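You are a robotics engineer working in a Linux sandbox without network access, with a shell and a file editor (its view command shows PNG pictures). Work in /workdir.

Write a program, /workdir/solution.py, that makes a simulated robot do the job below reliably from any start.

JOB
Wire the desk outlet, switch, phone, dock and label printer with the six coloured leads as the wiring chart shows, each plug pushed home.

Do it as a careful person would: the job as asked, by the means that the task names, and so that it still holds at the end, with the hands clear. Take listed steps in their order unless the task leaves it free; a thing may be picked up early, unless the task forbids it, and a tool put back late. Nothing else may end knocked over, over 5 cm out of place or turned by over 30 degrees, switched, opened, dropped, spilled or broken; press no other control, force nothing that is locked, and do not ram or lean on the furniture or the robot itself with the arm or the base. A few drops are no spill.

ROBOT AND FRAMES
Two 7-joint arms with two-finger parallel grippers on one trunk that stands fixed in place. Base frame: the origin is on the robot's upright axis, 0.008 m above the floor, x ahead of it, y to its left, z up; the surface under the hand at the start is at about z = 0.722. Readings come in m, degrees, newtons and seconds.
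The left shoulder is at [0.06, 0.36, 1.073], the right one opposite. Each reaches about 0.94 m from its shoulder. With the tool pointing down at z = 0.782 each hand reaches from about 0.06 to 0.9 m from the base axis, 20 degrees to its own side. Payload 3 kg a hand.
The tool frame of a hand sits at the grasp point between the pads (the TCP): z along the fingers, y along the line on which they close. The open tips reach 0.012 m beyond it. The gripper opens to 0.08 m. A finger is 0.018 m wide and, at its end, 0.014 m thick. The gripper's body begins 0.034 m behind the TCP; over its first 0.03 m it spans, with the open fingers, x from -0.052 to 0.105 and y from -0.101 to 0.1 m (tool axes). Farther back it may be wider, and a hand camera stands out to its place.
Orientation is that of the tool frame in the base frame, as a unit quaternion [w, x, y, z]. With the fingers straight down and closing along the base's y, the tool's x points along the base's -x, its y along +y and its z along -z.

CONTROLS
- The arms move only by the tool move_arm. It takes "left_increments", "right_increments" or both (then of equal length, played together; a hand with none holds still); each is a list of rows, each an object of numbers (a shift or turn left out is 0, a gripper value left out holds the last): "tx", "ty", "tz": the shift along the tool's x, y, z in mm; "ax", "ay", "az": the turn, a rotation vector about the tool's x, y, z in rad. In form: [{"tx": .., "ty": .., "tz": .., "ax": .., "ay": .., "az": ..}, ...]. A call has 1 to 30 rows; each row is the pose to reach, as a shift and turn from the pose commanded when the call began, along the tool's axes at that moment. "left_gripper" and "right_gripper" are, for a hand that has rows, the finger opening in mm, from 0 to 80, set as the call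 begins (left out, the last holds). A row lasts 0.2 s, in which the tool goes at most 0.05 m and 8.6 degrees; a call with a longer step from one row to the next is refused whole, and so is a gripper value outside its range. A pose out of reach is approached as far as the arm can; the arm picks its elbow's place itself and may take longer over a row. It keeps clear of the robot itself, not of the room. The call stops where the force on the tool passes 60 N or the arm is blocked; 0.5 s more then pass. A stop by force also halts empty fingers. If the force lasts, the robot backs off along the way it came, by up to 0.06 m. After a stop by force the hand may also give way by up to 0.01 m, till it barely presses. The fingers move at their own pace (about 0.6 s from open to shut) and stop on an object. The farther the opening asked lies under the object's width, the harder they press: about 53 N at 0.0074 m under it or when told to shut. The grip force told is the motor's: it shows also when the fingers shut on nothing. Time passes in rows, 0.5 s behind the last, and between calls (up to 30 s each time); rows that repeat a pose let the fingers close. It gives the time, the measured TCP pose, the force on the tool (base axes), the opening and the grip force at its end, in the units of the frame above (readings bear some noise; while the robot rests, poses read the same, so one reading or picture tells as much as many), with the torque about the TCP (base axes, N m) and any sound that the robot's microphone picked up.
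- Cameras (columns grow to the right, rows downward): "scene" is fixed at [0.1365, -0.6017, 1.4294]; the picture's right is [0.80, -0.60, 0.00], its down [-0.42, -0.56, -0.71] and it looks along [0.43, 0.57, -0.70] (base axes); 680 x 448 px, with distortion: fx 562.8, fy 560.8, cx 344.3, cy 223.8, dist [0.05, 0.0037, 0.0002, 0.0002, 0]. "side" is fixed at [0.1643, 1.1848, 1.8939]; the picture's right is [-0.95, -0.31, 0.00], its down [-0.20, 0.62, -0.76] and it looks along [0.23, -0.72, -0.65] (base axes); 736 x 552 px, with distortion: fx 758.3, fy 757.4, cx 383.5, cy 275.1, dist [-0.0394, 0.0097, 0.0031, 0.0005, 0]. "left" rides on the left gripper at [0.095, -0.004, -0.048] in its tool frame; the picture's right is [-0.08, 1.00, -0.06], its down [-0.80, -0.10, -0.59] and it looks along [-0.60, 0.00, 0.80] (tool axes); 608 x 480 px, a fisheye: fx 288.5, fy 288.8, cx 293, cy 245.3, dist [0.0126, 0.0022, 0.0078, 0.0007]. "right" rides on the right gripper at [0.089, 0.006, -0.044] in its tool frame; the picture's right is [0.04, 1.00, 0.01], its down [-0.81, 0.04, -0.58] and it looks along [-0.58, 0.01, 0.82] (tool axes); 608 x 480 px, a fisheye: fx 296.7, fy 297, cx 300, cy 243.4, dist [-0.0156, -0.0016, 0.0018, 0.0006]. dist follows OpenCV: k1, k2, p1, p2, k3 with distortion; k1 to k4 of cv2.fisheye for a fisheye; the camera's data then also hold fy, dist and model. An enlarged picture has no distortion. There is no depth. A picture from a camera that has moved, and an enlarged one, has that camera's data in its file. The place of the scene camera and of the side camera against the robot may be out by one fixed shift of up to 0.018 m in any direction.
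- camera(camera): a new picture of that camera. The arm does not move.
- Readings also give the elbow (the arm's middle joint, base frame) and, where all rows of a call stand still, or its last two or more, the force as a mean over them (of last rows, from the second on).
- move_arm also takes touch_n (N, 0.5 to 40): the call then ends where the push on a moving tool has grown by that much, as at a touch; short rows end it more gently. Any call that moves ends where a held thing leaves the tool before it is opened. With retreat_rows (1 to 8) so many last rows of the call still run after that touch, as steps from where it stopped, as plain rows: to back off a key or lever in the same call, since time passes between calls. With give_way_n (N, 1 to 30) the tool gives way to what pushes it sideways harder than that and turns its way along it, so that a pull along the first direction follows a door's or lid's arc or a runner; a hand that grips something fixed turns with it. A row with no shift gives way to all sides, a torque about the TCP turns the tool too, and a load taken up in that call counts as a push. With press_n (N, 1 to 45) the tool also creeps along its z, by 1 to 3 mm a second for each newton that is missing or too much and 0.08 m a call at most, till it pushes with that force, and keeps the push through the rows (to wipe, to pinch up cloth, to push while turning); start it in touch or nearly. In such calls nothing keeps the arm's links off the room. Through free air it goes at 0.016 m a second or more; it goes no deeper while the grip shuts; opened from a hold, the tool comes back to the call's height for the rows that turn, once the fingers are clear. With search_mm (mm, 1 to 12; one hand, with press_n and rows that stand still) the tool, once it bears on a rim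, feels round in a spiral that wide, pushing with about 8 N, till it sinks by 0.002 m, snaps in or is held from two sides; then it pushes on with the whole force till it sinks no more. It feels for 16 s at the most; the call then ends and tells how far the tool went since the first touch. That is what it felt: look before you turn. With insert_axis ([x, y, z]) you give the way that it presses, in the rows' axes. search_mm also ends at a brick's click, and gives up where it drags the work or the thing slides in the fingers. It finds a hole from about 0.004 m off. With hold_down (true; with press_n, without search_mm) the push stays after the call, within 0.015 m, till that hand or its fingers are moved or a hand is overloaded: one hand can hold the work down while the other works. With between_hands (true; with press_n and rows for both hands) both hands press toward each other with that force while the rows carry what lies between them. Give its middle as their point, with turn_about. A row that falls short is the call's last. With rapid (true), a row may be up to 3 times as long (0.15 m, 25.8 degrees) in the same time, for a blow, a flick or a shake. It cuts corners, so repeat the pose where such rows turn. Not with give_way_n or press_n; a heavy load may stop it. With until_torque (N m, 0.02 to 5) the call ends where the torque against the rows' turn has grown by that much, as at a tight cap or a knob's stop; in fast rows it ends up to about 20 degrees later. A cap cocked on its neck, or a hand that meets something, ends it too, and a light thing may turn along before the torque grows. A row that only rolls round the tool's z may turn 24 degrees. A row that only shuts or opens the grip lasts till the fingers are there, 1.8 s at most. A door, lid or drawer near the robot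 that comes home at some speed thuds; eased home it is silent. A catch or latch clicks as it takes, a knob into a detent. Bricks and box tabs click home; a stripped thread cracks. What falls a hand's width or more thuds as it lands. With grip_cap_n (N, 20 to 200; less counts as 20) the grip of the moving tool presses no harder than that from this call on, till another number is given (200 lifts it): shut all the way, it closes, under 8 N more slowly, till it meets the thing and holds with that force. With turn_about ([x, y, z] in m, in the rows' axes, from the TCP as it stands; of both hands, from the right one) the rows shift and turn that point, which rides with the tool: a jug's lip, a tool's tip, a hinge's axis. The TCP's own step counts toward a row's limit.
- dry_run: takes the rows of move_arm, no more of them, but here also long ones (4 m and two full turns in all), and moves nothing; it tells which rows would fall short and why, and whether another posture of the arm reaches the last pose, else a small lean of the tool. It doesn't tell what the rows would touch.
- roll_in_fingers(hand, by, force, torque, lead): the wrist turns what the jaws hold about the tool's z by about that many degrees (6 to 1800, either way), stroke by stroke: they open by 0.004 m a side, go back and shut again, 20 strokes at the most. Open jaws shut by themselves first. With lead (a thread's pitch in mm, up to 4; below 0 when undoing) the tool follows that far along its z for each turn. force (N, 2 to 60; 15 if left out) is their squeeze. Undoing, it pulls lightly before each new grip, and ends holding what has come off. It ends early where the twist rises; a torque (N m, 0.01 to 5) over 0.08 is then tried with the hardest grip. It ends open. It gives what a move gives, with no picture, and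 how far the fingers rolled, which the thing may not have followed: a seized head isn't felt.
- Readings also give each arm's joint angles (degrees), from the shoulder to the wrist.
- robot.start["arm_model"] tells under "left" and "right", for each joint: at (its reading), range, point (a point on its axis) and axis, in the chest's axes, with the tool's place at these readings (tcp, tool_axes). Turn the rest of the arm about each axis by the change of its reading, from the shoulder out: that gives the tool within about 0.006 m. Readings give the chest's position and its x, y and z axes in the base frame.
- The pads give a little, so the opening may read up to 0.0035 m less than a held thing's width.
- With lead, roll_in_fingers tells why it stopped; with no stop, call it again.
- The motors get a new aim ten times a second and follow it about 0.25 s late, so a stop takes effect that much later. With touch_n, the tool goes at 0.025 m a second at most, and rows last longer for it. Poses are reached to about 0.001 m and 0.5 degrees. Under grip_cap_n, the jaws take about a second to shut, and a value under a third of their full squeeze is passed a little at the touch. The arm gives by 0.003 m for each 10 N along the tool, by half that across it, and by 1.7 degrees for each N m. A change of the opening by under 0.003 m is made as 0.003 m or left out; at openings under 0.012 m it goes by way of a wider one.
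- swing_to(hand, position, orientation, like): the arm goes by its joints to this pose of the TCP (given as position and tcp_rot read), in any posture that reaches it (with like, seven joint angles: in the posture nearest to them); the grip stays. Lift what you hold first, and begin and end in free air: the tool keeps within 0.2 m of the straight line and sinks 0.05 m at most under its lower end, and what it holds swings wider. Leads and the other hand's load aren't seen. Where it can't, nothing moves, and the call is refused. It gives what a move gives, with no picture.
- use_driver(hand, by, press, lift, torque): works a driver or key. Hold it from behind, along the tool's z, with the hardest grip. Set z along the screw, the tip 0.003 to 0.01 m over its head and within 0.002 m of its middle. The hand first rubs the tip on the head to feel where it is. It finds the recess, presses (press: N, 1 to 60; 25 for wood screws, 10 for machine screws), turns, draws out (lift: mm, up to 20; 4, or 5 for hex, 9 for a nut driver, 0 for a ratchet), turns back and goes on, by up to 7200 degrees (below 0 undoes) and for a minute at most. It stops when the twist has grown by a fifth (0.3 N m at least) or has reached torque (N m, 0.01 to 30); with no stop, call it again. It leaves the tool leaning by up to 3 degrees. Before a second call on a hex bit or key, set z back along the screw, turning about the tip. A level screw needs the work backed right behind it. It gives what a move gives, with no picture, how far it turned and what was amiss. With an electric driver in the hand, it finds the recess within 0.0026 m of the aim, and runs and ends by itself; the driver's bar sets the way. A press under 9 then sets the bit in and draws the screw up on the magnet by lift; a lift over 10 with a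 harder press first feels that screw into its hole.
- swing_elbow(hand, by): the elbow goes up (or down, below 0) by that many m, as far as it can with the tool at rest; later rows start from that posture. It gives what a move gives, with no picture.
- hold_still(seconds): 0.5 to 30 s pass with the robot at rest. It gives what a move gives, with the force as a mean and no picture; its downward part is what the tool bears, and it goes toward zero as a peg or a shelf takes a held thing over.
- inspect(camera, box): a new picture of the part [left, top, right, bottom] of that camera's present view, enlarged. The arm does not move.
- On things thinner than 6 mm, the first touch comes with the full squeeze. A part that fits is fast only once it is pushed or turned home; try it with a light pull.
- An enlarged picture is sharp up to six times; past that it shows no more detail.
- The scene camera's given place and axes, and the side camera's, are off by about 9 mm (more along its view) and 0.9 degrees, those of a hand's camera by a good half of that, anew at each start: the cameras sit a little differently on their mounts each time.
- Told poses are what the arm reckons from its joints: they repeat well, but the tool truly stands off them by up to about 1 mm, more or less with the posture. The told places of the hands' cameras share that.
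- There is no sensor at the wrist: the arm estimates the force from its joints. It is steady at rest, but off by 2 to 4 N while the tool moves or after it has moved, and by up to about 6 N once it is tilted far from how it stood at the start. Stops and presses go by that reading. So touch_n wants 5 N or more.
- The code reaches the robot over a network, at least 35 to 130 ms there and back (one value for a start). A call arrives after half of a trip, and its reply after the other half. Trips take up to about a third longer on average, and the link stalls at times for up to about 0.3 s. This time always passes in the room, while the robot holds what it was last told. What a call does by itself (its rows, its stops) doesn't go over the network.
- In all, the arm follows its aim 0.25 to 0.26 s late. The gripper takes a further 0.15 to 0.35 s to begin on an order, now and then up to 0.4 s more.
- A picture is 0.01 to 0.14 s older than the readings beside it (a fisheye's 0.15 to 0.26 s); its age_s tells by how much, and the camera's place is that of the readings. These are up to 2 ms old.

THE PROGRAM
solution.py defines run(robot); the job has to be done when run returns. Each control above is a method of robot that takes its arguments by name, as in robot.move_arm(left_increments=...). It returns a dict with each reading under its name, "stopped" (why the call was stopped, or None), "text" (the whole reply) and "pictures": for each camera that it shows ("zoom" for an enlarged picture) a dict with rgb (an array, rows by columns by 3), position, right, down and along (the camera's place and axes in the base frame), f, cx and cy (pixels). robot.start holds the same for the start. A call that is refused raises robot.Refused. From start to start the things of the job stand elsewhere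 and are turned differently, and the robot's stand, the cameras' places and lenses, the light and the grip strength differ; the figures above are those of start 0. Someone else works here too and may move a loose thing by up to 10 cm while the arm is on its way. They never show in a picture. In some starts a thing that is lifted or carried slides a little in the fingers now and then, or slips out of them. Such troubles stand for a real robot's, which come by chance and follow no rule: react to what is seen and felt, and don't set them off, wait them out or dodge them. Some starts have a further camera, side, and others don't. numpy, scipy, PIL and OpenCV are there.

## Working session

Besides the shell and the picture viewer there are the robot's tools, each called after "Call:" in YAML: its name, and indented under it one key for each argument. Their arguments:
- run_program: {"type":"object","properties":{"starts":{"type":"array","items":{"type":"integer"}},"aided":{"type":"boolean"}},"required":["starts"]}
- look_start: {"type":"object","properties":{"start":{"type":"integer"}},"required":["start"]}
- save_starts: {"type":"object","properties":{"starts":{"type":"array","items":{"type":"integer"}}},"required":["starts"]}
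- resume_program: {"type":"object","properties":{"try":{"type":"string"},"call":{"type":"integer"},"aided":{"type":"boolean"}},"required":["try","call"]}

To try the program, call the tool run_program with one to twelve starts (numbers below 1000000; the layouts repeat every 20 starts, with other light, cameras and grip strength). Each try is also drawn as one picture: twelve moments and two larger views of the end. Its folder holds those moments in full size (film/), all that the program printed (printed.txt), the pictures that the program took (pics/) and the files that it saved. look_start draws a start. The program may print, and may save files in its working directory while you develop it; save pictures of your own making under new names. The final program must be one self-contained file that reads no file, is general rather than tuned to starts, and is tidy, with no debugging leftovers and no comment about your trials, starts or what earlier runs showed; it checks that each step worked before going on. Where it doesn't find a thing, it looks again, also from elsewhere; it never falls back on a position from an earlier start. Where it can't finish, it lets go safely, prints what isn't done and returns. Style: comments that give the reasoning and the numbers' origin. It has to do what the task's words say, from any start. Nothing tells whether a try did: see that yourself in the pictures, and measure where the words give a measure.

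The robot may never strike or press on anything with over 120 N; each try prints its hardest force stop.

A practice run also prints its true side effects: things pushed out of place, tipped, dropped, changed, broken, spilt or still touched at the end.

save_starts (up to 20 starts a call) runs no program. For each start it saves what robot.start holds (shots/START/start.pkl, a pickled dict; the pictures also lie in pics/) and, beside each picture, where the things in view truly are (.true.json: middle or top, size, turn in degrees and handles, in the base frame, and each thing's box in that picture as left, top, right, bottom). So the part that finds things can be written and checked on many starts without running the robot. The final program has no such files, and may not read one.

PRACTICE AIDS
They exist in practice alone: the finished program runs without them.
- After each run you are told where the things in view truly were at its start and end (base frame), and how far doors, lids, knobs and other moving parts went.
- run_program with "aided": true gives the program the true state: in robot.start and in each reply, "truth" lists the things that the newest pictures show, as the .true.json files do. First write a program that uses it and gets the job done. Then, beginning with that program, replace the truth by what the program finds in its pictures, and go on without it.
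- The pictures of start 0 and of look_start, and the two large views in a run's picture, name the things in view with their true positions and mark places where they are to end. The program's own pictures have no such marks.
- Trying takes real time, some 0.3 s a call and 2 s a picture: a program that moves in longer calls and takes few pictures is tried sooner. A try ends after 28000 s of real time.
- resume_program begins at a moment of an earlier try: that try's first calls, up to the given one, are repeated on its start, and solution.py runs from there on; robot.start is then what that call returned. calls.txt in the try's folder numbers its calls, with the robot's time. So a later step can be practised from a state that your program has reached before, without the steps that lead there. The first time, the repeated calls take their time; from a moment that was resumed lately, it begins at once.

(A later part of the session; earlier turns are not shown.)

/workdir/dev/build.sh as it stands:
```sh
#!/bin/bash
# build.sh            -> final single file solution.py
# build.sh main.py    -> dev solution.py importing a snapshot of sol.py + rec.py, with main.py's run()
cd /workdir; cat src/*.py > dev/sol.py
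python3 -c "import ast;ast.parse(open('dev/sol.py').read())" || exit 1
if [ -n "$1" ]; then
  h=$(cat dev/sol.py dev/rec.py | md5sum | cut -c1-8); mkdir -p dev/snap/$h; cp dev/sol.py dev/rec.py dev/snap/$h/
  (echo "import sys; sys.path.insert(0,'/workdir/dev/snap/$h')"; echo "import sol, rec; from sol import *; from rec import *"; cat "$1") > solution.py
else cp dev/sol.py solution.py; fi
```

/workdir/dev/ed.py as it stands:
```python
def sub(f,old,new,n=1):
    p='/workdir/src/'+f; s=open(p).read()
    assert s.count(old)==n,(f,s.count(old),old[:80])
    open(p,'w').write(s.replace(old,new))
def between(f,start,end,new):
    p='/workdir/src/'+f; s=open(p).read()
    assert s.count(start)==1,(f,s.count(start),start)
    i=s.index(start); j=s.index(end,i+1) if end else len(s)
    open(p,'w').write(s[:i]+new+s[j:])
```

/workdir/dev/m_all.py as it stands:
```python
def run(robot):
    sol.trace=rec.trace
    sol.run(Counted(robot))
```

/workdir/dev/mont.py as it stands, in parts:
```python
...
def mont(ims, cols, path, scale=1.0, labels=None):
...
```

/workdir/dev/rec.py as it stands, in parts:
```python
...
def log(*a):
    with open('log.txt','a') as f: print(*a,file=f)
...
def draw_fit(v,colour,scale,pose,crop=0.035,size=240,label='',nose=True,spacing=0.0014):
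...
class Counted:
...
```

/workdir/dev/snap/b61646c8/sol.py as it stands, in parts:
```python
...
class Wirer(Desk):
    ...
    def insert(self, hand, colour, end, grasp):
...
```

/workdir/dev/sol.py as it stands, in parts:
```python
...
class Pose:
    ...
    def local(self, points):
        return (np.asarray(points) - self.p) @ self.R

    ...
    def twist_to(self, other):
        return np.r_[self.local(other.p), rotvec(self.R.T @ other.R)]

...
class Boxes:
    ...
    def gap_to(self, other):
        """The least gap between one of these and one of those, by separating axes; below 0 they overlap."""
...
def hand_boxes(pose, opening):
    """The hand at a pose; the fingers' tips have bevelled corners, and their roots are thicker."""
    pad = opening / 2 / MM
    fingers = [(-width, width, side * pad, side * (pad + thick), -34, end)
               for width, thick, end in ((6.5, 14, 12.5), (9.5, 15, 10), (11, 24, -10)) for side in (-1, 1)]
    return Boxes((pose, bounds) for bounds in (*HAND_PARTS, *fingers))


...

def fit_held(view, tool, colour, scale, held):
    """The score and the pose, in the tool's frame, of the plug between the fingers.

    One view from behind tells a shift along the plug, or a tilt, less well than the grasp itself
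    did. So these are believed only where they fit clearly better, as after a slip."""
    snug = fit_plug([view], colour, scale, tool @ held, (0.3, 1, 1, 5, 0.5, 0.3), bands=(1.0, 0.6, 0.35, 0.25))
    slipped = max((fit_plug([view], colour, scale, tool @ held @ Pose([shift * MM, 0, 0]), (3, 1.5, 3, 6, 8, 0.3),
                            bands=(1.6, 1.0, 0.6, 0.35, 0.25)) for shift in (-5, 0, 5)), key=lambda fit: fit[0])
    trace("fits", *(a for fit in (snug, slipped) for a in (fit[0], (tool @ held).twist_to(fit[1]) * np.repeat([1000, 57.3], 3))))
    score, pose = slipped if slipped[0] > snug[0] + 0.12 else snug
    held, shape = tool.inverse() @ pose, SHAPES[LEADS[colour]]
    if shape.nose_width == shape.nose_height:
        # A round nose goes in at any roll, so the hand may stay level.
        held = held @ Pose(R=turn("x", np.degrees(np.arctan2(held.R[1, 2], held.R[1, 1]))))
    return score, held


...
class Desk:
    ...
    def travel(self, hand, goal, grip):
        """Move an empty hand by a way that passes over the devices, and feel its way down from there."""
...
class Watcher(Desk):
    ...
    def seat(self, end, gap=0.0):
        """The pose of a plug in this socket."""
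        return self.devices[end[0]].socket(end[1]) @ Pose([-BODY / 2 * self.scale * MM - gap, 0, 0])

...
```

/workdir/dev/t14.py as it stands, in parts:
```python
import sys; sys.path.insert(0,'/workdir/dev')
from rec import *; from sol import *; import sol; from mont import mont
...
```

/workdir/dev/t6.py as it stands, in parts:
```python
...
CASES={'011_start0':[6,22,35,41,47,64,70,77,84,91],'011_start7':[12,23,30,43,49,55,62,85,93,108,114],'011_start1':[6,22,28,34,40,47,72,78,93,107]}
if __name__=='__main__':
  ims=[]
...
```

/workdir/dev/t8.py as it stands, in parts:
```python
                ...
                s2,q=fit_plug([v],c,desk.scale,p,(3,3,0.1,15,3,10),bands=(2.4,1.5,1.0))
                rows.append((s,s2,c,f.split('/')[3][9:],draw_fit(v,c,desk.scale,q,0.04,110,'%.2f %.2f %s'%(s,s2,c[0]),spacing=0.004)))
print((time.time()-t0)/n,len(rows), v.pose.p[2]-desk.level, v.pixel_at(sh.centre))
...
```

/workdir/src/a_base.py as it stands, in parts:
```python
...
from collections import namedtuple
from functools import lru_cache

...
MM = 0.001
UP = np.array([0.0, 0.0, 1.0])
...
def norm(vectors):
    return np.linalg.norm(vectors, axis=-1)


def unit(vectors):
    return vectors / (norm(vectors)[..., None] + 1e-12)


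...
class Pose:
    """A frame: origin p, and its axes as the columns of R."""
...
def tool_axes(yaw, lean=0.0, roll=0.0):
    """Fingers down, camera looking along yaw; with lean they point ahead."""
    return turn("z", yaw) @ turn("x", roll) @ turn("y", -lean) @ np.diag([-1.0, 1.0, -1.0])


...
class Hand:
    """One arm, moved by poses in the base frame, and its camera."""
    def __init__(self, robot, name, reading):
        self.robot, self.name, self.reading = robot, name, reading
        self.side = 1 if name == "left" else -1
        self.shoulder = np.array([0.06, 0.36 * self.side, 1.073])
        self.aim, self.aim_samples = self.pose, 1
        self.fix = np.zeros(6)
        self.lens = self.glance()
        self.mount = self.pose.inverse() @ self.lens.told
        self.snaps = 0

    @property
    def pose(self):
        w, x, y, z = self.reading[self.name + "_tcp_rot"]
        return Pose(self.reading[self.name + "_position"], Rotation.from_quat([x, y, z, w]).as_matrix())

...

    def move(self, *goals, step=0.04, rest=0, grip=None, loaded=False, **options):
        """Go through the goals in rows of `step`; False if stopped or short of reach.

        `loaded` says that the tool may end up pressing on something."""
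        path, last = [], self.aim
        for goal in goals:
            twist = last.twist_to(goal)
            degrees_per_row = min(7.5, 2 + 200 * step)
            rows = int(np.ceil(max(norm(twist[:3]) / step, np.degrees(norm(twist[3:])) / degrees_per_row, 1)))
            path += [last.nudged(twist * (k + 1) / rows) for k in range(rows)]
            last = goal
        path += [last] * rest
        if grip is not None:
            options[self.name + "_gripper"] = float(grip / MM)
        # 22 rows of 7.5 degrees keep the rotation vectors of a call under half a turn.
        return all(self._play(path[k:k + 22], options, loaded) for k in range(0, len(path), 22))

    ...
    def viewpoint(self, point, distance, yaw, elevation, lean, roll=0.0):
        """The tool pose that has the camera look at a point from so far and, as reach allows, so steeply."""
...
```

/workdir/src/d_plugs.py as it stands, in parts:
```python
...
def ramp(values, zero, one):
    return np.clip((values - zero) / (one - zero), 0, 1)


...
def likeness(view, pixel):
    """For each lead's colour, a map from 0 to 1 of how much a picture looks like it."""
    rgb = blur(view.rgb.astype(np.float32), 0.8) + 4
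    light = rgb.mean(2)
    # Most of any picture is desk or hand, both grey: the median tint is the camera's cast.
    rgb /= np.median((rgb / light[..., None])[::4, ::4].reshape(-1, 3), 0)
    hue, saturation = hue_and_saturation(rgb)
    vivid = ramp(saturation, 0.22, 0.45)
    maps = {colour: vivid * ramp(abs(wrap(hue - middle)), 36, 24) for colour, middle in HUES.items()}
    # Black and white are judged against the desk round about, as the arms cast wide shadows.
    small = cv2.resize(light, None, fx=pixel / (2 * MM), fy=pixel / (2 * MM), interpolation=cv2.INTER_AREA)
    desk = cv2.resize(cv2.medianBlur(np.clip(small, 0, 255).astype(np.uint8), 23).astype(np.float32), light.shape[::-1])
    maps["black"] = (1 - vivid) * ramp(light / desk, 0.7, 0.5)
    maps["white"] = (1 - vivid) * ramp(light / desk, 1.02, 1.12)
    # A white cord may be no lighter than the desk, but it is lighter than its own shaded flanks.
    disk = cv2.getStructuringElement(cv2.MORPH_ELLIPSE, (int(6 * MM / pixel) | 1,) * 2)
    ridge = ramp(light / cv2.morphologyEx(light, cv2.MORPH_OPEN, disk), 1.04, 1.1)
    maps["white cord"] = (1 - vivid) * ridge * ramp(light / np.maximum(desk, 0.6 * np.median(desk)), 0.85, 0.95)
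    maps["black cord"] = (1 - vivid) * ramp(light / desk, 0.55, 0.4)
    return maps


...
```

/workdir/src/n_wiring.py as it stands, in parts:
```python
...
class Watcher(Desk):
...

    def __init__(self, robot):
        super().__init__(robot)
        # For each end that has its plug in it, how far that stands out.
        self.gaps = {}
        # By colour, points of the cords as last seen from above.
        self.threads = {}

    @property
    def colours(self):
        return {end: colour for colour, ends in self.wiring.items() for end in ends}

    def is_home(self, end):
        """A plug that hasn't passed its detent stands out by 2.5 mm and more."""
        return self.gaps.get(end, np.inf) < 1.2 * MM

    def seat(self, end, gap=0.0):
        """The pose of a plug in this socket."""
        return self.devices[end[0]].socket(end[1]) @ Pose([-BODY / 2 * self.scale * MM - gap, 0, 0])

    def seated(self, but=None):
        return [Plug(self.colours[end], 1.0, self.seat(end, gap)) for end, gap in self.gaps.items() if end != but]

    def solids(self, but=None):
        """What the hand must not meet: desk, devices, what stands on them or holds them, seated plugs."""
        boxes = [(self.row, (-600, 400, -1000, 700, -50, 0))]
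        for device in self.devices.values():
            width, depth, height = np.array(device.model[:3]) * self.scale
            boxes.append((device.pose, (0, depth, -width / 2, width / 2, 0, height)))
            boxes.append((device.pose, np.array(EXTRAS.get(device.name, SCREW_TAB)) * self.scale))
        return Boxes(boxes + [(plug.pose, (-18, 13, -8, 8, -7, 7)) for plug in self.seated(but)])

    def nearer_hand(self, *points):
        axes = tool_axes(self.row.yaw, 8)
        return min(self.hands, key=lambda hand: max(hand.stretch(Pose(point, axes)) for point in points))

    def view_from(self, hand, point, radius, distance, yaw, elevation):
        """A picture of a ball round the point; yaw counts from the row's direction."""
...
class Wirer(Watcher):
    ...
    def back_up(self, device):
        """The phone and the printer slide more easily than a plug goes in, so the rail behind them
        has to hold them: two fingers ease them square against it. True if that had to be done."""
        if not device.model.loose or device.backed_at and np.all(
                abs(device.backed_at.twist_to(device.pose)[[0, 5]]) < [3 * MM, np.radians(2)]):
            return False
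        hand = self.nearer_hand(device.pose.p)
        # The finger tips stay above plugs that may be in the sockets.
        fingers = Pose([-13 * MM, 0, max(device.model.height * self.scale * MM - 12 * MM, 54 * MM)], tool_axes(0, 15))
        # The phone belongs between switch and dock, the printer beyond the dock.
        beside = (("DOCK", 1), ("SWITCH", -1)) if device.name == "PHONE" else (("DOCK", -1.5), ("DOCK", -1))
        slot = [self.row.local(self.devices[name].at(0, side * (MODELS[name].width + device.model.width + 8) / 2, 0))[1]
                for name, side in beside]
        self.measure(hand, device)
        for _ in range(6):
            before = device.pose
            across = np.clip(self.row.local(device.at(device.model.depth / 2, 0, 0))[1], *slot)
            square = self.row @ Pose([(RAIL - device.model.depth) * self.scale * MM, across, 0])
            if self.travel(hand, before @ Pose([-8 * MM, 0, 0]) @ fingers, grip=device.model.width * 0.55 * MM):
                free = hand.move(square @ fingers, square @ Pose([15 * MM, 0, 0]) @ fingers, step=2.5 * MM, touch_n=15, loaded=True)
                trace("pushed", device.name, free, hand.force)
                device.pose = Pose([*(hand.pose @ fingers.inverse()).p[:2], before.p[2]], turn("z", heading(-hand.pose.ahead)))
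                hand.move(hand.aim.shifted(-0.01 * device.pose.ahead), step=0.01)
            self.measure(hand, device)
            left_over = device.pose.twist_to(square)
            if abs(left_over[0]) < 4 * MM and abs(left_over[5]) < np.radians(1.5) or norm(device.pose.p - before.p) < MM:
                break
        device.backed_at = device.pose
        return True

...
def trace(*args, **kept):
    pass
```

View /workdir/v/a.png

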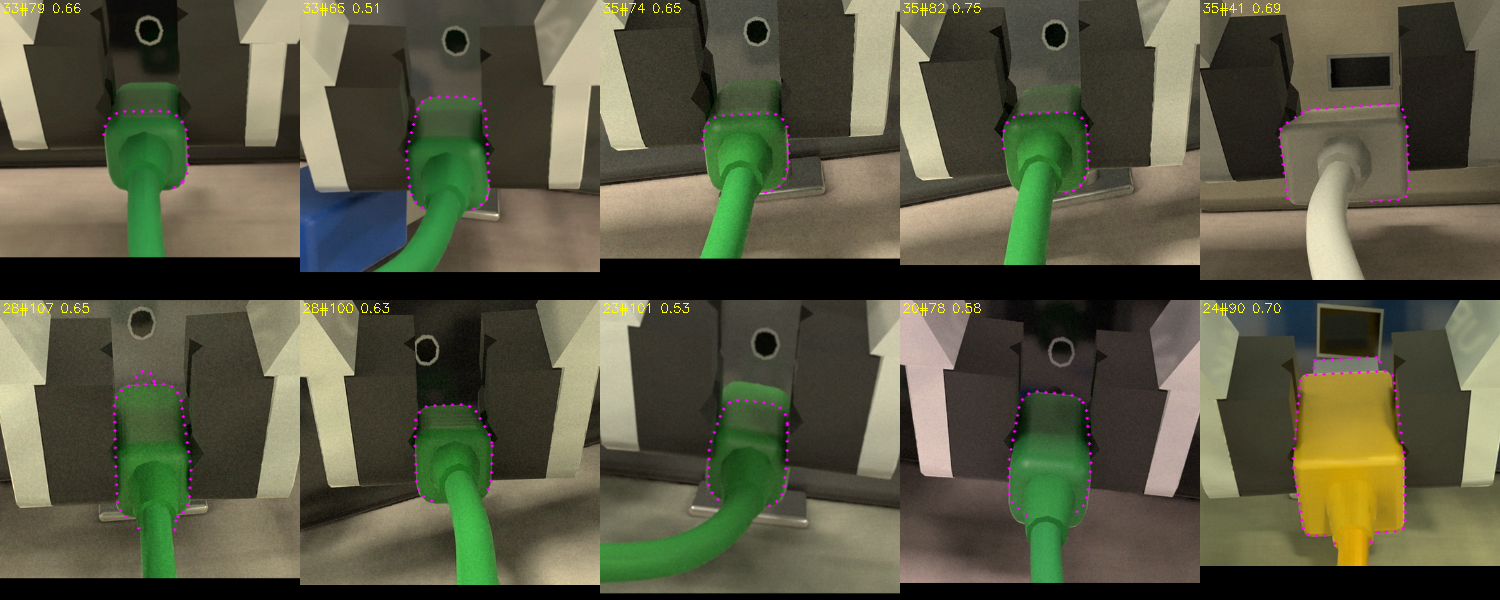

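```bash
cd /workdir && cat > dev/t15.py <<'E'
import sys,re; sys.path.insert(0,'/workdir/dev')
from rec import *; from sol import *; import sol; from fits import get; from mont import mont
cv2.setNumThreads(1)
def data(pattern,colours):
    for f in sorted(glob.glob(f'/workdir/runs/{pattern}/log.txt')):
        run=f.split('/')[-2]; h=p=None
        for l in open(f):
            w=l.split()
            if w[1]=='CHOSE': c=w[2]; end=eval(' '.join(w[3:5])); h=p=None
            if w[1]=='held': h=w[-1][1:]
            if w[1]=='pushed' and w[-1][0]=='#': p=w[-1][1:]
            if w[1]=='measure' and h:
                if c in colours:
                    d=get(run,h); d['name']=run[9:]+'#'+h; d['true']=None
                    if p:
                        k=get(run,w[-1][1:])['desk']
                        if end in k.gaps: d['true']=d['held'].local(get(run,p)['tool'].local(k.seat(end,k.gaps[end]).p))*1000
                    yield d
                h=None
if __name__=='__main__':
    src=open('/workdir/dev/sol.py').read()
    for a,b in eval(sys.argv[3]): assert a in src,a; src=src.replace(a,b)
    ns={}; exec(src,ns); last=[]; ns['trace']=lambda t,*a: last.append(a); ims=[]; out=[]
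    for d in data(sys.argv[1],sys.argv[2]):
        c=d['plugs'][0].colour; s,H=ns['fit_held'](d['views'][0],d['tool'],c,d['desk'].scale,d['held']); a=last[-1]
        t=d['true'] if d['true'] is not None else np.full(3,np.nan); tw=d['held'].twist_to(H)*np.repeat([1000,57.3],3)
        out.append([a[0],a[2],tw[0]-t[0],a[3][0]-t[0],abs(a[3][4])])
        if abs(tw[0])>2 or abs(tw[4])>4 or not abs(t[0])<2.5:
            print(d['name'],c[:3],'%.2f %.2f'%(a[0],a[2]),'wide',np.round(a[3][[0,2,4]],1),'used',np.round(tw[[0,2,4]],1),'true',np.round(t[[0,2]],1))
            ims.append(draw_fit(d['views'][0],c,d['desk'].scale,d['tool']@H,0.022,220,d['name']))
    print(len(out),np.round(np.nanmean(out,0),2),np.round(np.nanstd(out,0),2))
    if ims: mont(ims,7,sys.argv[4] if len(sys.argv)>4 else '/workdir/v/a.png')
E
export OMP_NUM_THREADS=1; time (python3 dev/t15.py '01[27]_*' green '[]' v/b.png > /tmp/o1 2>&1 & python3 dev/t15.py '01[27]_*' green '[("ramp(saturation, 0.22, 0.45)","ramp(saturation, 0.08, 0.22)")]' > /tmp/o2 2>&1; wait); tail -20 /tmp/o1; tail -20 /tmp/o2
```

```text
14#17 gre 0.49 0.66 wide [ 6.7 -1.6 -3.3] used [ 6.7 -1.6 -3.3] true [ 1.3 -2. ]
14#111 gre 0.39 0.53 wide [ 8.7 -0.5 -1.7] used [ 8.7 -0.5 -1.7] true [ 4.7 -0.4]
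17#77 gre 0.48 0.59 wide [ 6.5 -0.9 -5.7] used [-0.2  0.8 -1.5] true [ 2.6 -0.1]
20#55 gre 0.50 0.59 wide [ 3.4 -1.1 -2.7] used [ 0.1  0.3 -0.1] true [-5.   1.1]
20#78 gre 0.58 0.65 wide [-1.9  1.8 -3.8] used [-0.2  2.  -0.1] true [-5.4  2.9]
22#74 gre 0.44 0.54 wide [ 4.4 -0.9 -5.5] used [ 0.1  1.  -1.5] true [-5.7  2.2]
23#101 gre 0.33 0.53 wide [12.9 -2.3 -3.4] used [12.9 -2.3 -3.4] true [ 8.  -0.3]
28#107 gre 0.48 0.65 wide [ 6.1 -2.8 -5.1] used [ 6.1 -2.8 -5.1] true [ 0.4 -2.1]
33#79 gre 0.50 0.66 wide [-4.2 -1.4 13.5] used [-4.2 -1.4 13.5] true [nan nan]
35#74 gre 0.47 0.65 wide [ 0.3 -2.9 13.1] used [ 0.3 -2.9 13.1] true [nan nan]
35#82 gre 0.58 0.75 wide [ 1.1 -2.2 10.9] used [ 1.1 -2.2 10.9] true [nan nan]
28 [0.54 0.63 1.03 2.39 4.28] [0.08 0.06 2.66 3.54 3.87]
14#17 gre 0.48 0.66 wide [ 6.5 -1.5 -3. ] used [ 6.5 -1.5 -3. ] true [ 1.3 -2. ]
14#111 gre 0.51 0.62 wide [ 7.5 -0.1 -1.3] used [0.2 1.8 0.4] true [ 4.7 -0.4]
17#77 gre 0.56 0.61 wide [ 5.8 -0.7 -5.2] used [-0.2  0.8 -1.6] true [ 2.6 -0.1]
20#55 gre 0.54 0.63 wide [ 3.2 -1.  -2.6] used [-0.   0.4  0. ] true [-5.   1.1]
20#78 gre 0.57 0.68 wide [-2.4  1.9 -4.1] used [-0.2  2.  -0.2] true [-5.4  2.9]
22#74 gre 0.58 0.65 wide [ 3.6 -0.6 -4.4] used [ 0.1  0.9 -1.6] true [-5.7  2.2]
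23#101 gre 0.41 0.62 wide [ 12.8  -1.  -12. ] used [ 12.8  -1.  -12. ] true [ 8.  -0.3]
28#107 gre 0.50 0.65 wide [ 7.  -3.3 -5.6] used [ 7.  -3.3 -5.6] true [ 0.4 -2.1]
33#79 gre 0.53 0.72 wide [-3.1  1.  -2.7] used [-3.1  1.  -2.7] true [nan nan]
35#74 gre 0.61 0.58 wide [-0.1 -0.1 -1. ] used [-0.2  0.  -0.6] true [nan nan]
35#82 gre 0.68 0.67 wide [-0.1  0.3 -0.3] used [-0.1  0.3 -0.1] true [nan nan]
28 [0.6  0.66 0.67 1.51 2.53] [0.07 0.04 2.88 3.55 2.45]
real	0m12.439s
user	0m23.611s
sys	0m0.474s
```

```bash
cd /workdir && python3 - <<'E' 2>&1 | tail
import sys; sys.path.insert(0,'dev')
from ed import *
sub('d_plugs.py','''    maps = {colour: vivid * ramp(''','''    # Between the fingers, where the view is closest, a plug's glossy top mirrors them and looks dull.
    tinted = ramp(saturation, 0.08, 0.22) if pixel < 0.15 * MM else vivid
    maps = {colour: tinted * ramp(''')
sub('a_base.py','''        self.snaps = 0
''','''        self.snaps, self.first_joints = 0, self.joints
''')
sub('a_base.py','''    def move(self, *goals''','''    @property
    def joints(self):
        return list(map(float, self.reading[self.name + "_joint angles"]))

    def raise_elbow(self):
        """Round trips of the tool let the elbow wander sideways and down, till joints meet their ends."""
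        aside = unit(np.cross(self.pose([0, 0, -0.21]) - self.shoulder, UP))
        if abs((self.reading[self.name + "_elbow"] - self.shoulder) @ aside) > 0.1:
            with suppress(self.robot.Refused):
                self.reading = self.robot.swing_elbow(hand=self.name, by=0.3)
                self.aim, self.aim_samples = self.pose, 0

    def unwind(self):
        """In free air, go back to the first posture if the shoulder has come out twisted."""
        if abs(self.joints[2] - self.first_joints[2]) > 70:
            with suppress(self.robot.Refused):
                self.reading = self.robot.swing_to(
                    hand=self.name, position=self.aim.p.tolist(), like=self.first_joints,
                    orientation=np.roll(Rotation.from_matrix(self.aim.R).as_quat(), 1).tolist())
                self.aim, self.aim_samples = self.pose, 0

    def move(self, *goals''')
sub('a_base.py','from functools import','from contextlib import suppress\nfrom functools import')
between('n_wiring.py','        # The finger tips stay above','        # The phone belongs','')
between('n_wiring.py','        for _ in range(6):','            across = np.clip','''        # Their feet mostly hold them with under 15 N, but can with over 30 N.
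        for newtons in (15, 21, 28, 36, 40, 40):
            before = device.pose
''')
between('n_wiring.py','            if self.travel(hand, before @','                trace("pushed", device.name','''            start, opening = before @ Pose([-8 * MM, 0, 0]), device.model.width * 0.55 * MM
            # A low push doesn't tip the device; at 38 mm the hand still clears plugs that lie on the desk.
            for height in range(38, 70, 5):
                fingers = Pose([-13 * MM, 0, height * MM], tool_axes(0, 24))
                if hand_boxes(start @ fingers, opening).gap_to(self.solids()) > 3 * MM:
                    break
            if self.travel(hand, start @ fingers, grip=opening):
                free = hand.move(square @ fingers, square @ Pose([6 * MM, 0, 0]) @ fingers,
                                 step=40 / newtons * MM, touch_n=newtons, loaded=True)
''')
sub('n_wiring.py','''self.scale * MM, across, 0])''','''self.scale * MM, across, before.p[2] - self.level])''')
sub('n_wiring.py',''' < np.radians(1.5) or norm(device.pose.p - before.p) < MM:''',''' < np.radians(1.5):''')
E
dev/build.sh dev/m_all.py; cat > dev/m_probe.py <<'E'
def run(robot):
    R=Counted(robot); r=R.hold_still(seconds=0.5); h=Hand(R,'right',r)
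    def st(t): print(t,h.pose.p,np.rint(h.joints),h.reading['right_elbow'],h.reading['time_s'])
    for k in range(4):
        for yaw,el in ((-50,54),(0,84),(50,54)):
            h.move(h.viewpoint(np.array([0.46,-0.3,0.73]),0.23,yaw,el,min(72-el,5)))
        h.move(Pose([0.62,-0.1,0.87],tool_axes(0,5)),rest=3); st('drift')
        if k==1:
            r=R.swing_elbow(hand='right',by=0.3); print(r['text'][-500:]); h.reading=r; st('elbow'); h.move(rest=3); st('rest')
    for k in range(5):
        for yaw,el in ((-50,54),(0,84),(50,54)):
            h.move(h.viewpoint(np.array([0.42,-0.34,0.73]),0.23,yaw,el,min(72-el,5)))
        h.move(Pose([0.6,-0.4,0.87],tool_axes(0,22)),rest=3); st('drift')
    h.move(Pose([0.54,-0.38,0.99],tool_axes(0,-12)),rest=3); st('over')
    h.raise_elbow(); st('elbow'); h.first_joints[2]+=0; 
    h.unwind(); st('unwind'); print(h.reading['text'][-400:]); h.move(rest=3); st('rest')
E
dev/build.sh dev/m_probe.py
```

```text
(no output)
```

Call:
resume_program:
  try: "017_start23"
  call: 1

```text
start 23: the program ran to its end; ended at 98 s after 43 calls; force stops 0; side effects: none; picture: runs/018_start23/film.png
truly, at the start (base frame, m): yellow lead middle [0.477, 0.062, 0.726]; yellow plug middle [0.572, 0.102, 0.729], turned -99.0 degrees; yellow plug middle [0.597, 0.034, 0.729], turned -87.0 degrees; black lead middle [0.602, 0.195, 0.725]; black plug middle [0.733, 0.205, 0.728], turned -80.0 degrees; black plug middle [0.674, 0.169, 0.728], turned -73.0 degrees; blue lead middle [0.49, -0.13, 0.727]; blue plug middle [0.564, -0.141, 0.729], turned -142.0 degrees; blue plug middle [0.61, -0.167, 0.729], turned -94.0 degrees; green lead middle [0.485, -0.074, 0.726]; green plug middle [0.582, -0.054, 0.728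], turned -97.0 degrees; green plug middle [0.604, -0.077, 0.728], turned -82.0 degrees; red lead middle [0.481, -0.387, 0.726]; red plug middle [0.549, -0.499, 0.729], turned -174.0 degrees; red plug middle [0.515, -0.44, 0.729], turned -113.0 degrees; white lead middle [0.455, -0.288, 0.726]
truly, at the end (base frame, m): yellow lead middle [0.477, 0.062, 0.726]; yellow plug middle [0.572, 0.102, 0.729], turned -99.0 degrees; yellow plug middle [0.597, 0.034, 0.729], turned -87.0 degrees; black lead middle [0.602, 0.195, 0.725]; black plug middle [0.733, 0.205, 0.728], turned -80.0 degrees; black plug middle [0.674, 0.169, 0.728], turned -73.0 degrees; blue lead middle [0.49, -0.13, 0.727]; blue plug middle [0.564, -0.141, 0.729], turned -142.0 degrees; blue plug middle [0.61, -0.167, 0.729], turned -94.0 degrees; green lead middle [0.485, -0.074, 0.726]; green plug middle [0.582, -0.054, 0.728], turned -97.0 degrees; green plug middle [0.604, -0.077, 0.728], turned -82.0 degrees; red lead middle [0.481, -0.387, 0.726]; red plug middle [0.549, -0.499, 0.729], turned -174.0 degrees; red plug middle [0.515, -0.44, 0.729], turned -113.0 degrees; white lead middle [0.455, -0.288, 0.726]
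drift [ 0.6203 -0.1002  0.8695] [ -2.  29.  27. 115. -25.  37.  42.] [0.279, -0.3279, 1.3128] 12.2
drift [ 0.62   -0.0995  0.8699] [ -1.  29.  26. 115. -25.  36.  42.] [0.2777, -0.3257, 1.3138] 21.9
ow: [0.1301, 0.3109, 1.3879]
right_position: [0.62, -0.0996, 0.87]
right_tcp_rot: [0.043, 0.003, 0.999, 0.0]
right_ft_force: [0.0, 0.2, 1.0]
right_wrist_torque: [-0.08, -0.14, -0.02]
right_opening: 0.08
right_grip_force: 0.0
right_joint angles: [-0.6, 28.9, 26.4, 115.2, -24.6, 36.4, 42.3]
right_elbow: [0.2777, -0.3257, 1.3138]
right hand out of reach, approached as far as the arm can: row 1
chest position: [-0.0003, -0.0002, 1.0731]
chest axes: [[1.0, 0.0, 0.0], [0.0, 1.0, 0.0], [0.0, 0.0, 1.0]]
elbow [ 0.62   -0.0996  0.87  ] [ -1.  29.  26. 115. -25.  36.  42.] [0.2777, -0.3257, 1.3138] 22.8
rest [ 0.62   -0.0996  0.8699] [ -1.  29.  26. 115. -25.  36.  42.] [0.2777, -0.3257, 1.3138] 24.0
drift [ 0.6196 -0.1002  0.8691] [ -2.  29.  27. 115. -26.  36.  42.] [0.2789, -0.3281, 1.3129] 34.1
drift [ 0.62   -0.0998  0.8691] [ -1.  29.  27. 115. -26.  37.  43.] [0.2791, -0.328, 1.313] 44.0
drift [ 0.6003 -0.3997  0.87  ] [  5.  16.  -5. 141.  31.   2. -30.] [0.226, -0.351, 1.3541] 53.3
drift [ 0.6004 -0.3997  0.8699] [ 126.  -23. -139.  136.  -63.   10.   44.] [0.2111, -0.4748, 1.3389] 62.5
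drift [ 0.6004 -0.4001  0.87  ] [ 152.  -17. -162.  141.  -31.    1.   20.] [0.2201, -0.4169, 1.352] 71.9
drift [ 0.6002 -0.4002  0.8695] [ 152.  -17. -162.  141.  -34.    2.   22.] [0.2198, -0.4181, 1.3521] 81.2
drift [ 0.6003 -0.4003  0.8693] [ 151.  -17. -162.  141.  -34.    2.   21.] [0.221, -0.4179, 1.3511] 90.5
over [ 0.54   -0.3797  0.9903] [ 128.   -1. -131.  128.   -1.   63.   -1.] [0.1459, -0.3681, 1.3879] 92.7
elbow [ 0.54   -0.3797  0.9903] [ 128.   -1. -131.  128.   -1.   63.   -1.] [0.1459, -0.3681, 1.3879] 92.7
unwind [ 0.54   -0.3801  0.9905] [ 146.   -1. -148.  128.   -1.   63.   -2.] [0.1458, -0.3658, 1.3878] 97.2
ion: [0.54, -0.3801, 0.9905]
right_tcp_rot: [-0.104, 0.0, 0.995, 0.001]
right_ft_force: [-1.7, -1.5, 1.7]
right_wrist_torque: [0.04, -0.38, 0.03]
right_opening: 0.08
right_grip_force: 0.1
right_joint angles: [146.2, -0.8, -148.4, 128.2, -0.8, 63.1, -1.7]
right_elbow: [0.1458, -0.3658, 1.3878]
chest position: [-0.0003, -0.0002, 1.0731]
chest axes: [[1.0, 0.0, 0.0], [0.0, 1.0, 0.0], [0.0, 0.0, 1.0]]
rest [ 0.5401 -0.3802  0.9905] [ 146.   -1. -148.  128.   -1.   63.   -2.] [0.1458, -0.3658, 1.3878] 98.3
```

```bash
cd /workdir && wc -l src/*.py dev/*.py && cat dev/build.sh
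```

```text
   313 src/a_base.py
   219 src/b_devices.py
    42 src/c_chart.py
   283 src/d_plugs.py
   136 src/g_grasp.py
   161 src/m_survey.py
   462 src/n_wiring.py
    20 dev/bias.py
    38 dev/cal1.py
     9 dev/ed.py
    10 dev/fits.py
     8 dev/joints.py
    98 dev/lib0.py
     3 dev/m_all.py
    16 dev/m_probe.py
     6 dev/m_resume.py
    21 dev/m_survey.py
    32 dev/meas1.py
    20 dev/meas2.py
     5 dev/meas3.py
    42 dev/meas4.py
    32 dev/meas5.py
    13 dev/mont.py
   205 dev/old_plugs1.py
    85 dev/rec.py
    13 dev/show.py
  1616 dev/sol.py
    27 dev/sum.py
    24 dev/t1.py
    16 dev/t10.py
    13 dev/t11.py
    11 dev/t12.py
    10 dev/t13.py
    23 dev/t14.py
    32 dev/t15.py
    12 dev/t2.py
    21 dev/t3.py
     7 dev/t4.py
    14 dev/t5.py
    13 dev/t6.py
    29 dev/t7.py
    17 dev/t8.py
    13 dev/t9.py
  4190 total
#!/bin/bash
# build.sh            -> final single file solution.py
# build.sh main.py    -> dev solution.py importing a snapshot of sol.py + rec.py, with main.py's run()
cd /workdir; cat src/*.py > dev/sol.py
python3 -c "import ast;ast.parse(open('dev/sol.py').read())" || exit 1
if [ -n "$1" ]; then
  h=$(cat dev/sol.py dev/rec.py | md5sum | cut -c1-8); mkdir -p dev/snap/$h; cp dev/sol.py dev/rec.py dev/snap/$h/
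  (echo "import sys; sys.path.insert(0,'/workdir/dev/snap/$h')"; echo "import sol, rec; from sol import *; from rec import *"; cat "$1") > solution.py
else cp dev/sol.py solution.py; fi
```

```bash
cd /workdir && cat src/a_base.py
```

```text
"""Wire the desk devices with the six leads as the chart shows."""
import itertools
from collections import namedtuple
from contextlib import suppress
from functools import lru_cache

import cv2
import numpy as np
from PIL import Image, ImageDraw, ImageFont
from scipy import ndimage
from scipy.optimize import least_squares
from scipy.spatial import ConvexHull, cKDTree
from scipy.spatial.transform import Rotation

MM = 0.001
UP = np.array([0.0, 0.0, 1.0])


class Stuck(Exception):
    """A step that the rest depends on could not be done."""


# ------------------------------------------------------------------ geometry

def turn(axis, degrees):
    return Rotation.from_euler(axis, degrees, degrees=True).as_matrix()


def rotvec(matrix):
    return Rotation.from_matrix(matrix).as_rotvec()


def matrix_of(vector):
    return Rotation.from_rotvec(vector).as_matrix()


def norm(vectors):
    return np.linalg.norm(vectors, axis=-1)


def unit(vectors):
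    return vectors / (norm(vectors)[..., None] + 1e-12)


def heading(vector):
    return float(np.degrees(np.arctan2(vector[1], vector[0])))


def wrap(degrees):
    return (degrees + 180) % 360 - 180


class Pose:
    """A frame: origin p, and its axes as the columns of R."""

    def __init__(self, p=(0, 0, 0), R=np.eye(3)):
        self.p, self.R = np.array(p, float), np.array(R, float)

    def __call__(self, points):
        return np.asarray(points) @ self.R.T + self.p

    def __matmul__(self, other):
        return Pose(self(other.p), self.R @ other.R)

    def local(self, points):
        return (np.asarray(points) - self.p) @ self.R

    def inverse(self):
        return Pose(-self.p @ self.R, self.R.T)

    def shifted(self, by):
        return Pose(self.p + by, self.R)

    def nudged(self, twist):
        """Shifted by twist[:3] and turned by twist[3:], both in its own axes."""
        return self @ Pose(twist[:3], matrix_of(twist[3:6]))

    def twist_to(self, other):
        return np.r_[self.local(other.p), rotvec(self.R.T @ other.R)]

    @property
    def ahead(self):
        return self.R[:, 0]

    @property
    def yaw(self):
        return heading(self.ahead)


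def nearest_on(path, pose):
    """The pose on a path that is nearest to this one, a radian counting as 0.1 m."""
    weights, spots = np.repeat([1, 0.1], 3), []
    for start, end in zip(path, path[1:]):
        way, off = start.twist_to(end) * weights, start.twist_to(pose) * weights
        spots.append(start.nudged(way / weights * np.clip(way @ off / (way @ way + 1e-12), 0, 1)))
    return min(spots, key=lambda spot: norm(spot.twist_to(pose) * weights))


def tool_axes(yaw, lean=0.0, roll=0.0):
    """Fingers down, camera looking along yaw; with lean they point ahead."""
    return turn("z", yaw) @ turn("x", roll) @ turn("y", -lean) @ np.diag([-1.0, 1.0, -1.0])


# ------------------------------------------------------------------ pictures

class Sheet:
    """A pixel grid on a plane, centred on a point; sizes in metres."""

    def __init__(self, centre, right, down, width, height, pixel):
        self.centre, self.pixel = np.array(centre, float), pixel
        self.axes = np.array([right, down], float)
        self.shape = (int(height / pixel) | 1, int(width / pixel) | 1)
        self.middle = np.array([self.shape[1] // 2, self.shape[0] // 2])

    @classmethod
    def level(cls, centre, yaw, width, depth, pixel):
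        """Seen from above, with the direction yaw pointing up the sheet."""
        R = turn("z", yaw)
        return cls(centre, -R[:, 1], -R[:, 0], width, depth, pixel)

    def point(self, uv):
        return self.centre + (np.asarray(uv) - self.middle) * self.pixel @ self.axes

    def uv(self, points):
        return (np.asarray(points) - self.centre) @ self.axes.T / self.pixel + self.middle

    def points(self):
        return self.point(np.dstack(np.indices(self.shape)[::-1]))


class View:
    """A picture with its camera; fix is the calibrated error of the mount."""

    def __init__(self, shot, fix=np.zeros(6)):
        self.shot, self.rgb = shot, np.ascontiguousarray(shot["rgb"])
        u, _, vt = np.linalg.svd(np.array([shot["right"], shot["down"], shot["along"]]).T)
        self.told = Pose(shot["position"], u @ vt)
        self.pose = self.told.nudged(fix)
        self.focal = np.array([shot["f"], shot.get("fy", shot["f"])])
        self.centre = np.array([shot["cx"], shot["cy"]])

    def project(self, points):
        q = self.pose.local(points)
        if self.shot.get("model") == "fisheye":
            off = norm(q[..., :2]) + 1e-12
            angle = np.arctan2(off, q[..., 2])
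            gain = angle * np.polyval(np.r_[self.shot["dist"][::-1], 1], angle ** 2) / off
        else:
            gain = 1 / np.maximum(q[..., 2], 1e-6)
        return self.centre + self.focal * q[..., :2] * gain[..., None]

    def rays(self, uv):
        """Directions of pixels; only asked of enlarged pictures, which have no distortion."""
        xy = (np.asarray(uv) - self.centre) / self.focal
        return unit(np.concatenate([xy, np.ones_like(xy[..., :1])], -1)) @ self.pose.R.T

    def shows(self, points, margin=0):
        uv = self.project(points)
        return np.all((uv >= margin) & (uv <= np.array(self.rgb.shape[1::-1]) - 1 - margin), -1)

    def pixel_at(self, point):
        """Size in metres that a pixel has at this point."""
        return self.pose.local(point)[2] / self.focal[0]

    def flatten(self, sheet, image=None, border=cv2.BORDER_REPLICATE):
        """The picture (or a map made from it) as it lies on a sheet."""
        image = (self.rgb if image is None else image).astype(np.float32)
        shrink = sheet.pixel / max(self.pixel_at(sheet.centre), 1e-4)
        if shrink > 1.3:
            image = cv2.GaussianBlur(image, (0, 0), 0.4 * shrink)
        uv = self.project(sheet.points()).astype(np.float32)
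        return cv2.remap(image, uv[..., 0], uv[..., 1], cv2.INTER_LINEAR, borderMode=border)


def blur(image, sigma):
    return cv2.GaussianBlur(image, (0, 0), sigma)


def peak_of(scores):
    """Best score of a map and its place (u, v), to a fraction of a pixel."""
    _, best, _, (u, v) = cv2.minMaxLoc(scores)
    place = np.array([u, v], float)
    for k, (line, i) in enumerate(((scores[v], u), (scores[:, u], v))):
        if 0 < i < len(line) - 1:
            place[k] += 0.5 * (line[i - 1] - line[i + 1]) / (line[i - 1] - 2 * best + line[i + 1] - 1e-9)
    return best, place


# ------------------------------------------------------------------ the arms

# The finger tips meet a surface with the TCP this far from it.
TIPS = 12.5 * MM


class Hand:
    """One arm, moved by poses in the base frame, and its camera."""

    def __init__(self, robot, name, reading):
        self.robot, self.name, self.reading = robot, name, reading
        self.side = 1 if name == "left" else -1
        self.shoulder = np.array([0.06, 0.36 * self.side, 1.073])
        self.aim, self.aim_samples = self.pose, 1
        self.fix = np.zeros(6)
        self.lens = self.glance()
        self.mount = self.pose.inverse() @ self.lens.told
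        self.snaps, self.first_joints = 0, self.joints

    @property
    def pose(self):
        w, x, y, z = self.reading[self.name + "_tcp_rot"]
        return Pose(self.reading[self.name + "_position"], Rotation.from_quat([x, y, z, w]).as_matrix())

    @property
    def force(self):
        return np.array(self.reading[self.name + "_ft_force"])

    @property
    def opening(self):
        return self.reading[self.name + "_opening"]

    @property
    def joints(self):
        return list(map(float, self.reading[self.name + "_joint angles"]))

    def raise_elbow(self):
        """Round trips of the tool let the elbow wander sideways and down, till joints meet their ends."""
        aside = unit(np.cross(self.pose([0, 0, -0.21]) - self.shoulder, UP))
        if abs((self.reading[self.name + "_elbow"] - self.shoulder) @ aside) > 0.1:
            with suppress(self.robot.Refused):
                self.reading = self.robot.swing_elbow(hand=self.name, by=0.3)
                self.aim, self.aim_samples = self.pose, 0

    def unwind(self):
        """In free air, go back to the first posture if the shoulder has come out twisted."""
        if abs(self.joints[2] - self.first_joints[2]) > 70:
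            with suppress(self.robot.Refused):
                self.reading = self.robot.swing_to(
                    hand=self.name, position=self.aim.p.tolist(), like=self.first_joints,
                    orientation=np.roll(Rotation.from_matrix(self.aim.R).as_quat(), 1).tolist())
                self.aim, self.aim_samples = self.pose, 0

    def move(self, *goals, step=0.04, rest=0, grip=None, loaded=False, **options):
        """Go through the goals in rows of `step`; False if stopped or short of reach.

        `loaded` says that the tool may end up pressing on something."""
        path, last = [], self.aim
        for goal in goals:
            twist = last.twist_to(goal)
            degrees_per_row = min(7.5, 2 + 200 * step)
            rows = int(np.ceil(max(norm(twist[:3]) / step, np.degrees(norm(twist[3:])) / degrees_per_row, 1)))
            path += [last.nudged(twist * (k + 1) / rows) for k in range(rows)]
            last = goal
        path += [last] * rest
        if grip is not None:
            options[self.name + "_gripper"] = float(grip / MM)
        # 22 rows of 7.5 degrees keep the rotation vectors of a call under half a turn.
        return all(self._play(path[k:k + 22], options, loaded) for k in range(0, len(path), 22))

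    def _play(self, path, options, loaded):
        twists = [self.aim.twist_to(pose) / [MM, MM, MM, 1, 1, 1] for pose in path]
        rows = [dict(zip(("tx", "ty", "tz", "ax", "ay", "az"), map(float, twist))) for twist in twists]
        self.reading = self.robot.move_arm(**{self.name + "_increments": rows}, **options)
        text = self.reading["text"]
        self.snaps += any(line.startswith("heard") and "snap" in line for line in text.splitlines())
        miss = path[-1].twist_to(self.pose)
        if "on the row's line" in text:
            self.aim, self.aim_samples = nearest_on([self.aim, *path], self.pose), 1
            return False
        if self.reading["stopped"] or "out of reach" in text:
            self.aim, self.aim_samples = self.pose, 0
            return False
        self.aim = path[-1]
        if not loaded:
            # Rows count from the commanded pose, which isn't told. Joint friction scatters the
            # readings round it by half a millimetre, so their running mean recovers it.
            self.aim_samples = 1 if norm(miss[:3]) > 3 * MM else min(self.aim_samples + 1, 12)
            self.aim = self.aim.nudged(miss / self.aim_samples)
        return True

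    def glance(self):
        return View(self.robot.camera(camera=self.name)["pictures"][self.name], self.fix)

    def look(self, point, radius):
        """An enlarged picture of a ball round the point."""
        self.lens.pose = (self.pose @ self.mount).nudged(self.fix)
        size = np.array(self.lens.rgb.shape[1::-1])
        half = min(self.lens.focal[0] * np.arctan2(radius, norm(point - self.lens.pose.p)), size.min() / 2)
        middle = np.clip(self.lens.project(point), half, size - half)
        box = [int(round(edge)) for edge in np.r_[middle - half, middle + half]]
        return View(self.robot.inspect(camera=self.name, box=box)["pictures"]["zoom"], self.fix)

    def stretch(self, pose):
        """Shoulder to wrist, 0.72 m at most; the wrist lies 0.21 m up the tool and 0.088 m off its axis."""
        x, y, z = pose.local(self.shoulder)
        return np.hypot(z + 0.21, np.hypot(x, y) - 0.088)

    def bearing(self, point):
        return heading(point - self.shoulder)

    def reaches(self, pose):
        """The wrist turns up to 119 degrees to the left of the arm's bearing, and farther to the right."""
        return self.stretch(pose) < 0.705 and -120 < wrap(heading(-pose.ahead) - self.bearing(pose.p)) < 105

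    def viewpoint(self, point, distance, yaw, elevation, lean, roll=0.0):
        """The tool pose that has the camera look at a point from so far and, as reach allows, so steeply."""
        yaw = min(yaw, self.bearing(point) + 100)
        R, sight = tool_axes(yaw, lean, roll), (turn("z", yaw) @ turn("y", elevation))[:, 0]
        hinge = unit(np.cross(point - self.shoulder, UP))
        for tipped in np.radians(range(0, 37, 3)):
            pose = Pose(point, matrix_of(hinge * tipped)) @ Pose(-distance * sight - R @ self.mount.p, R)
            if self.stretch(pose) < 0.69:
                break
        return pose
```

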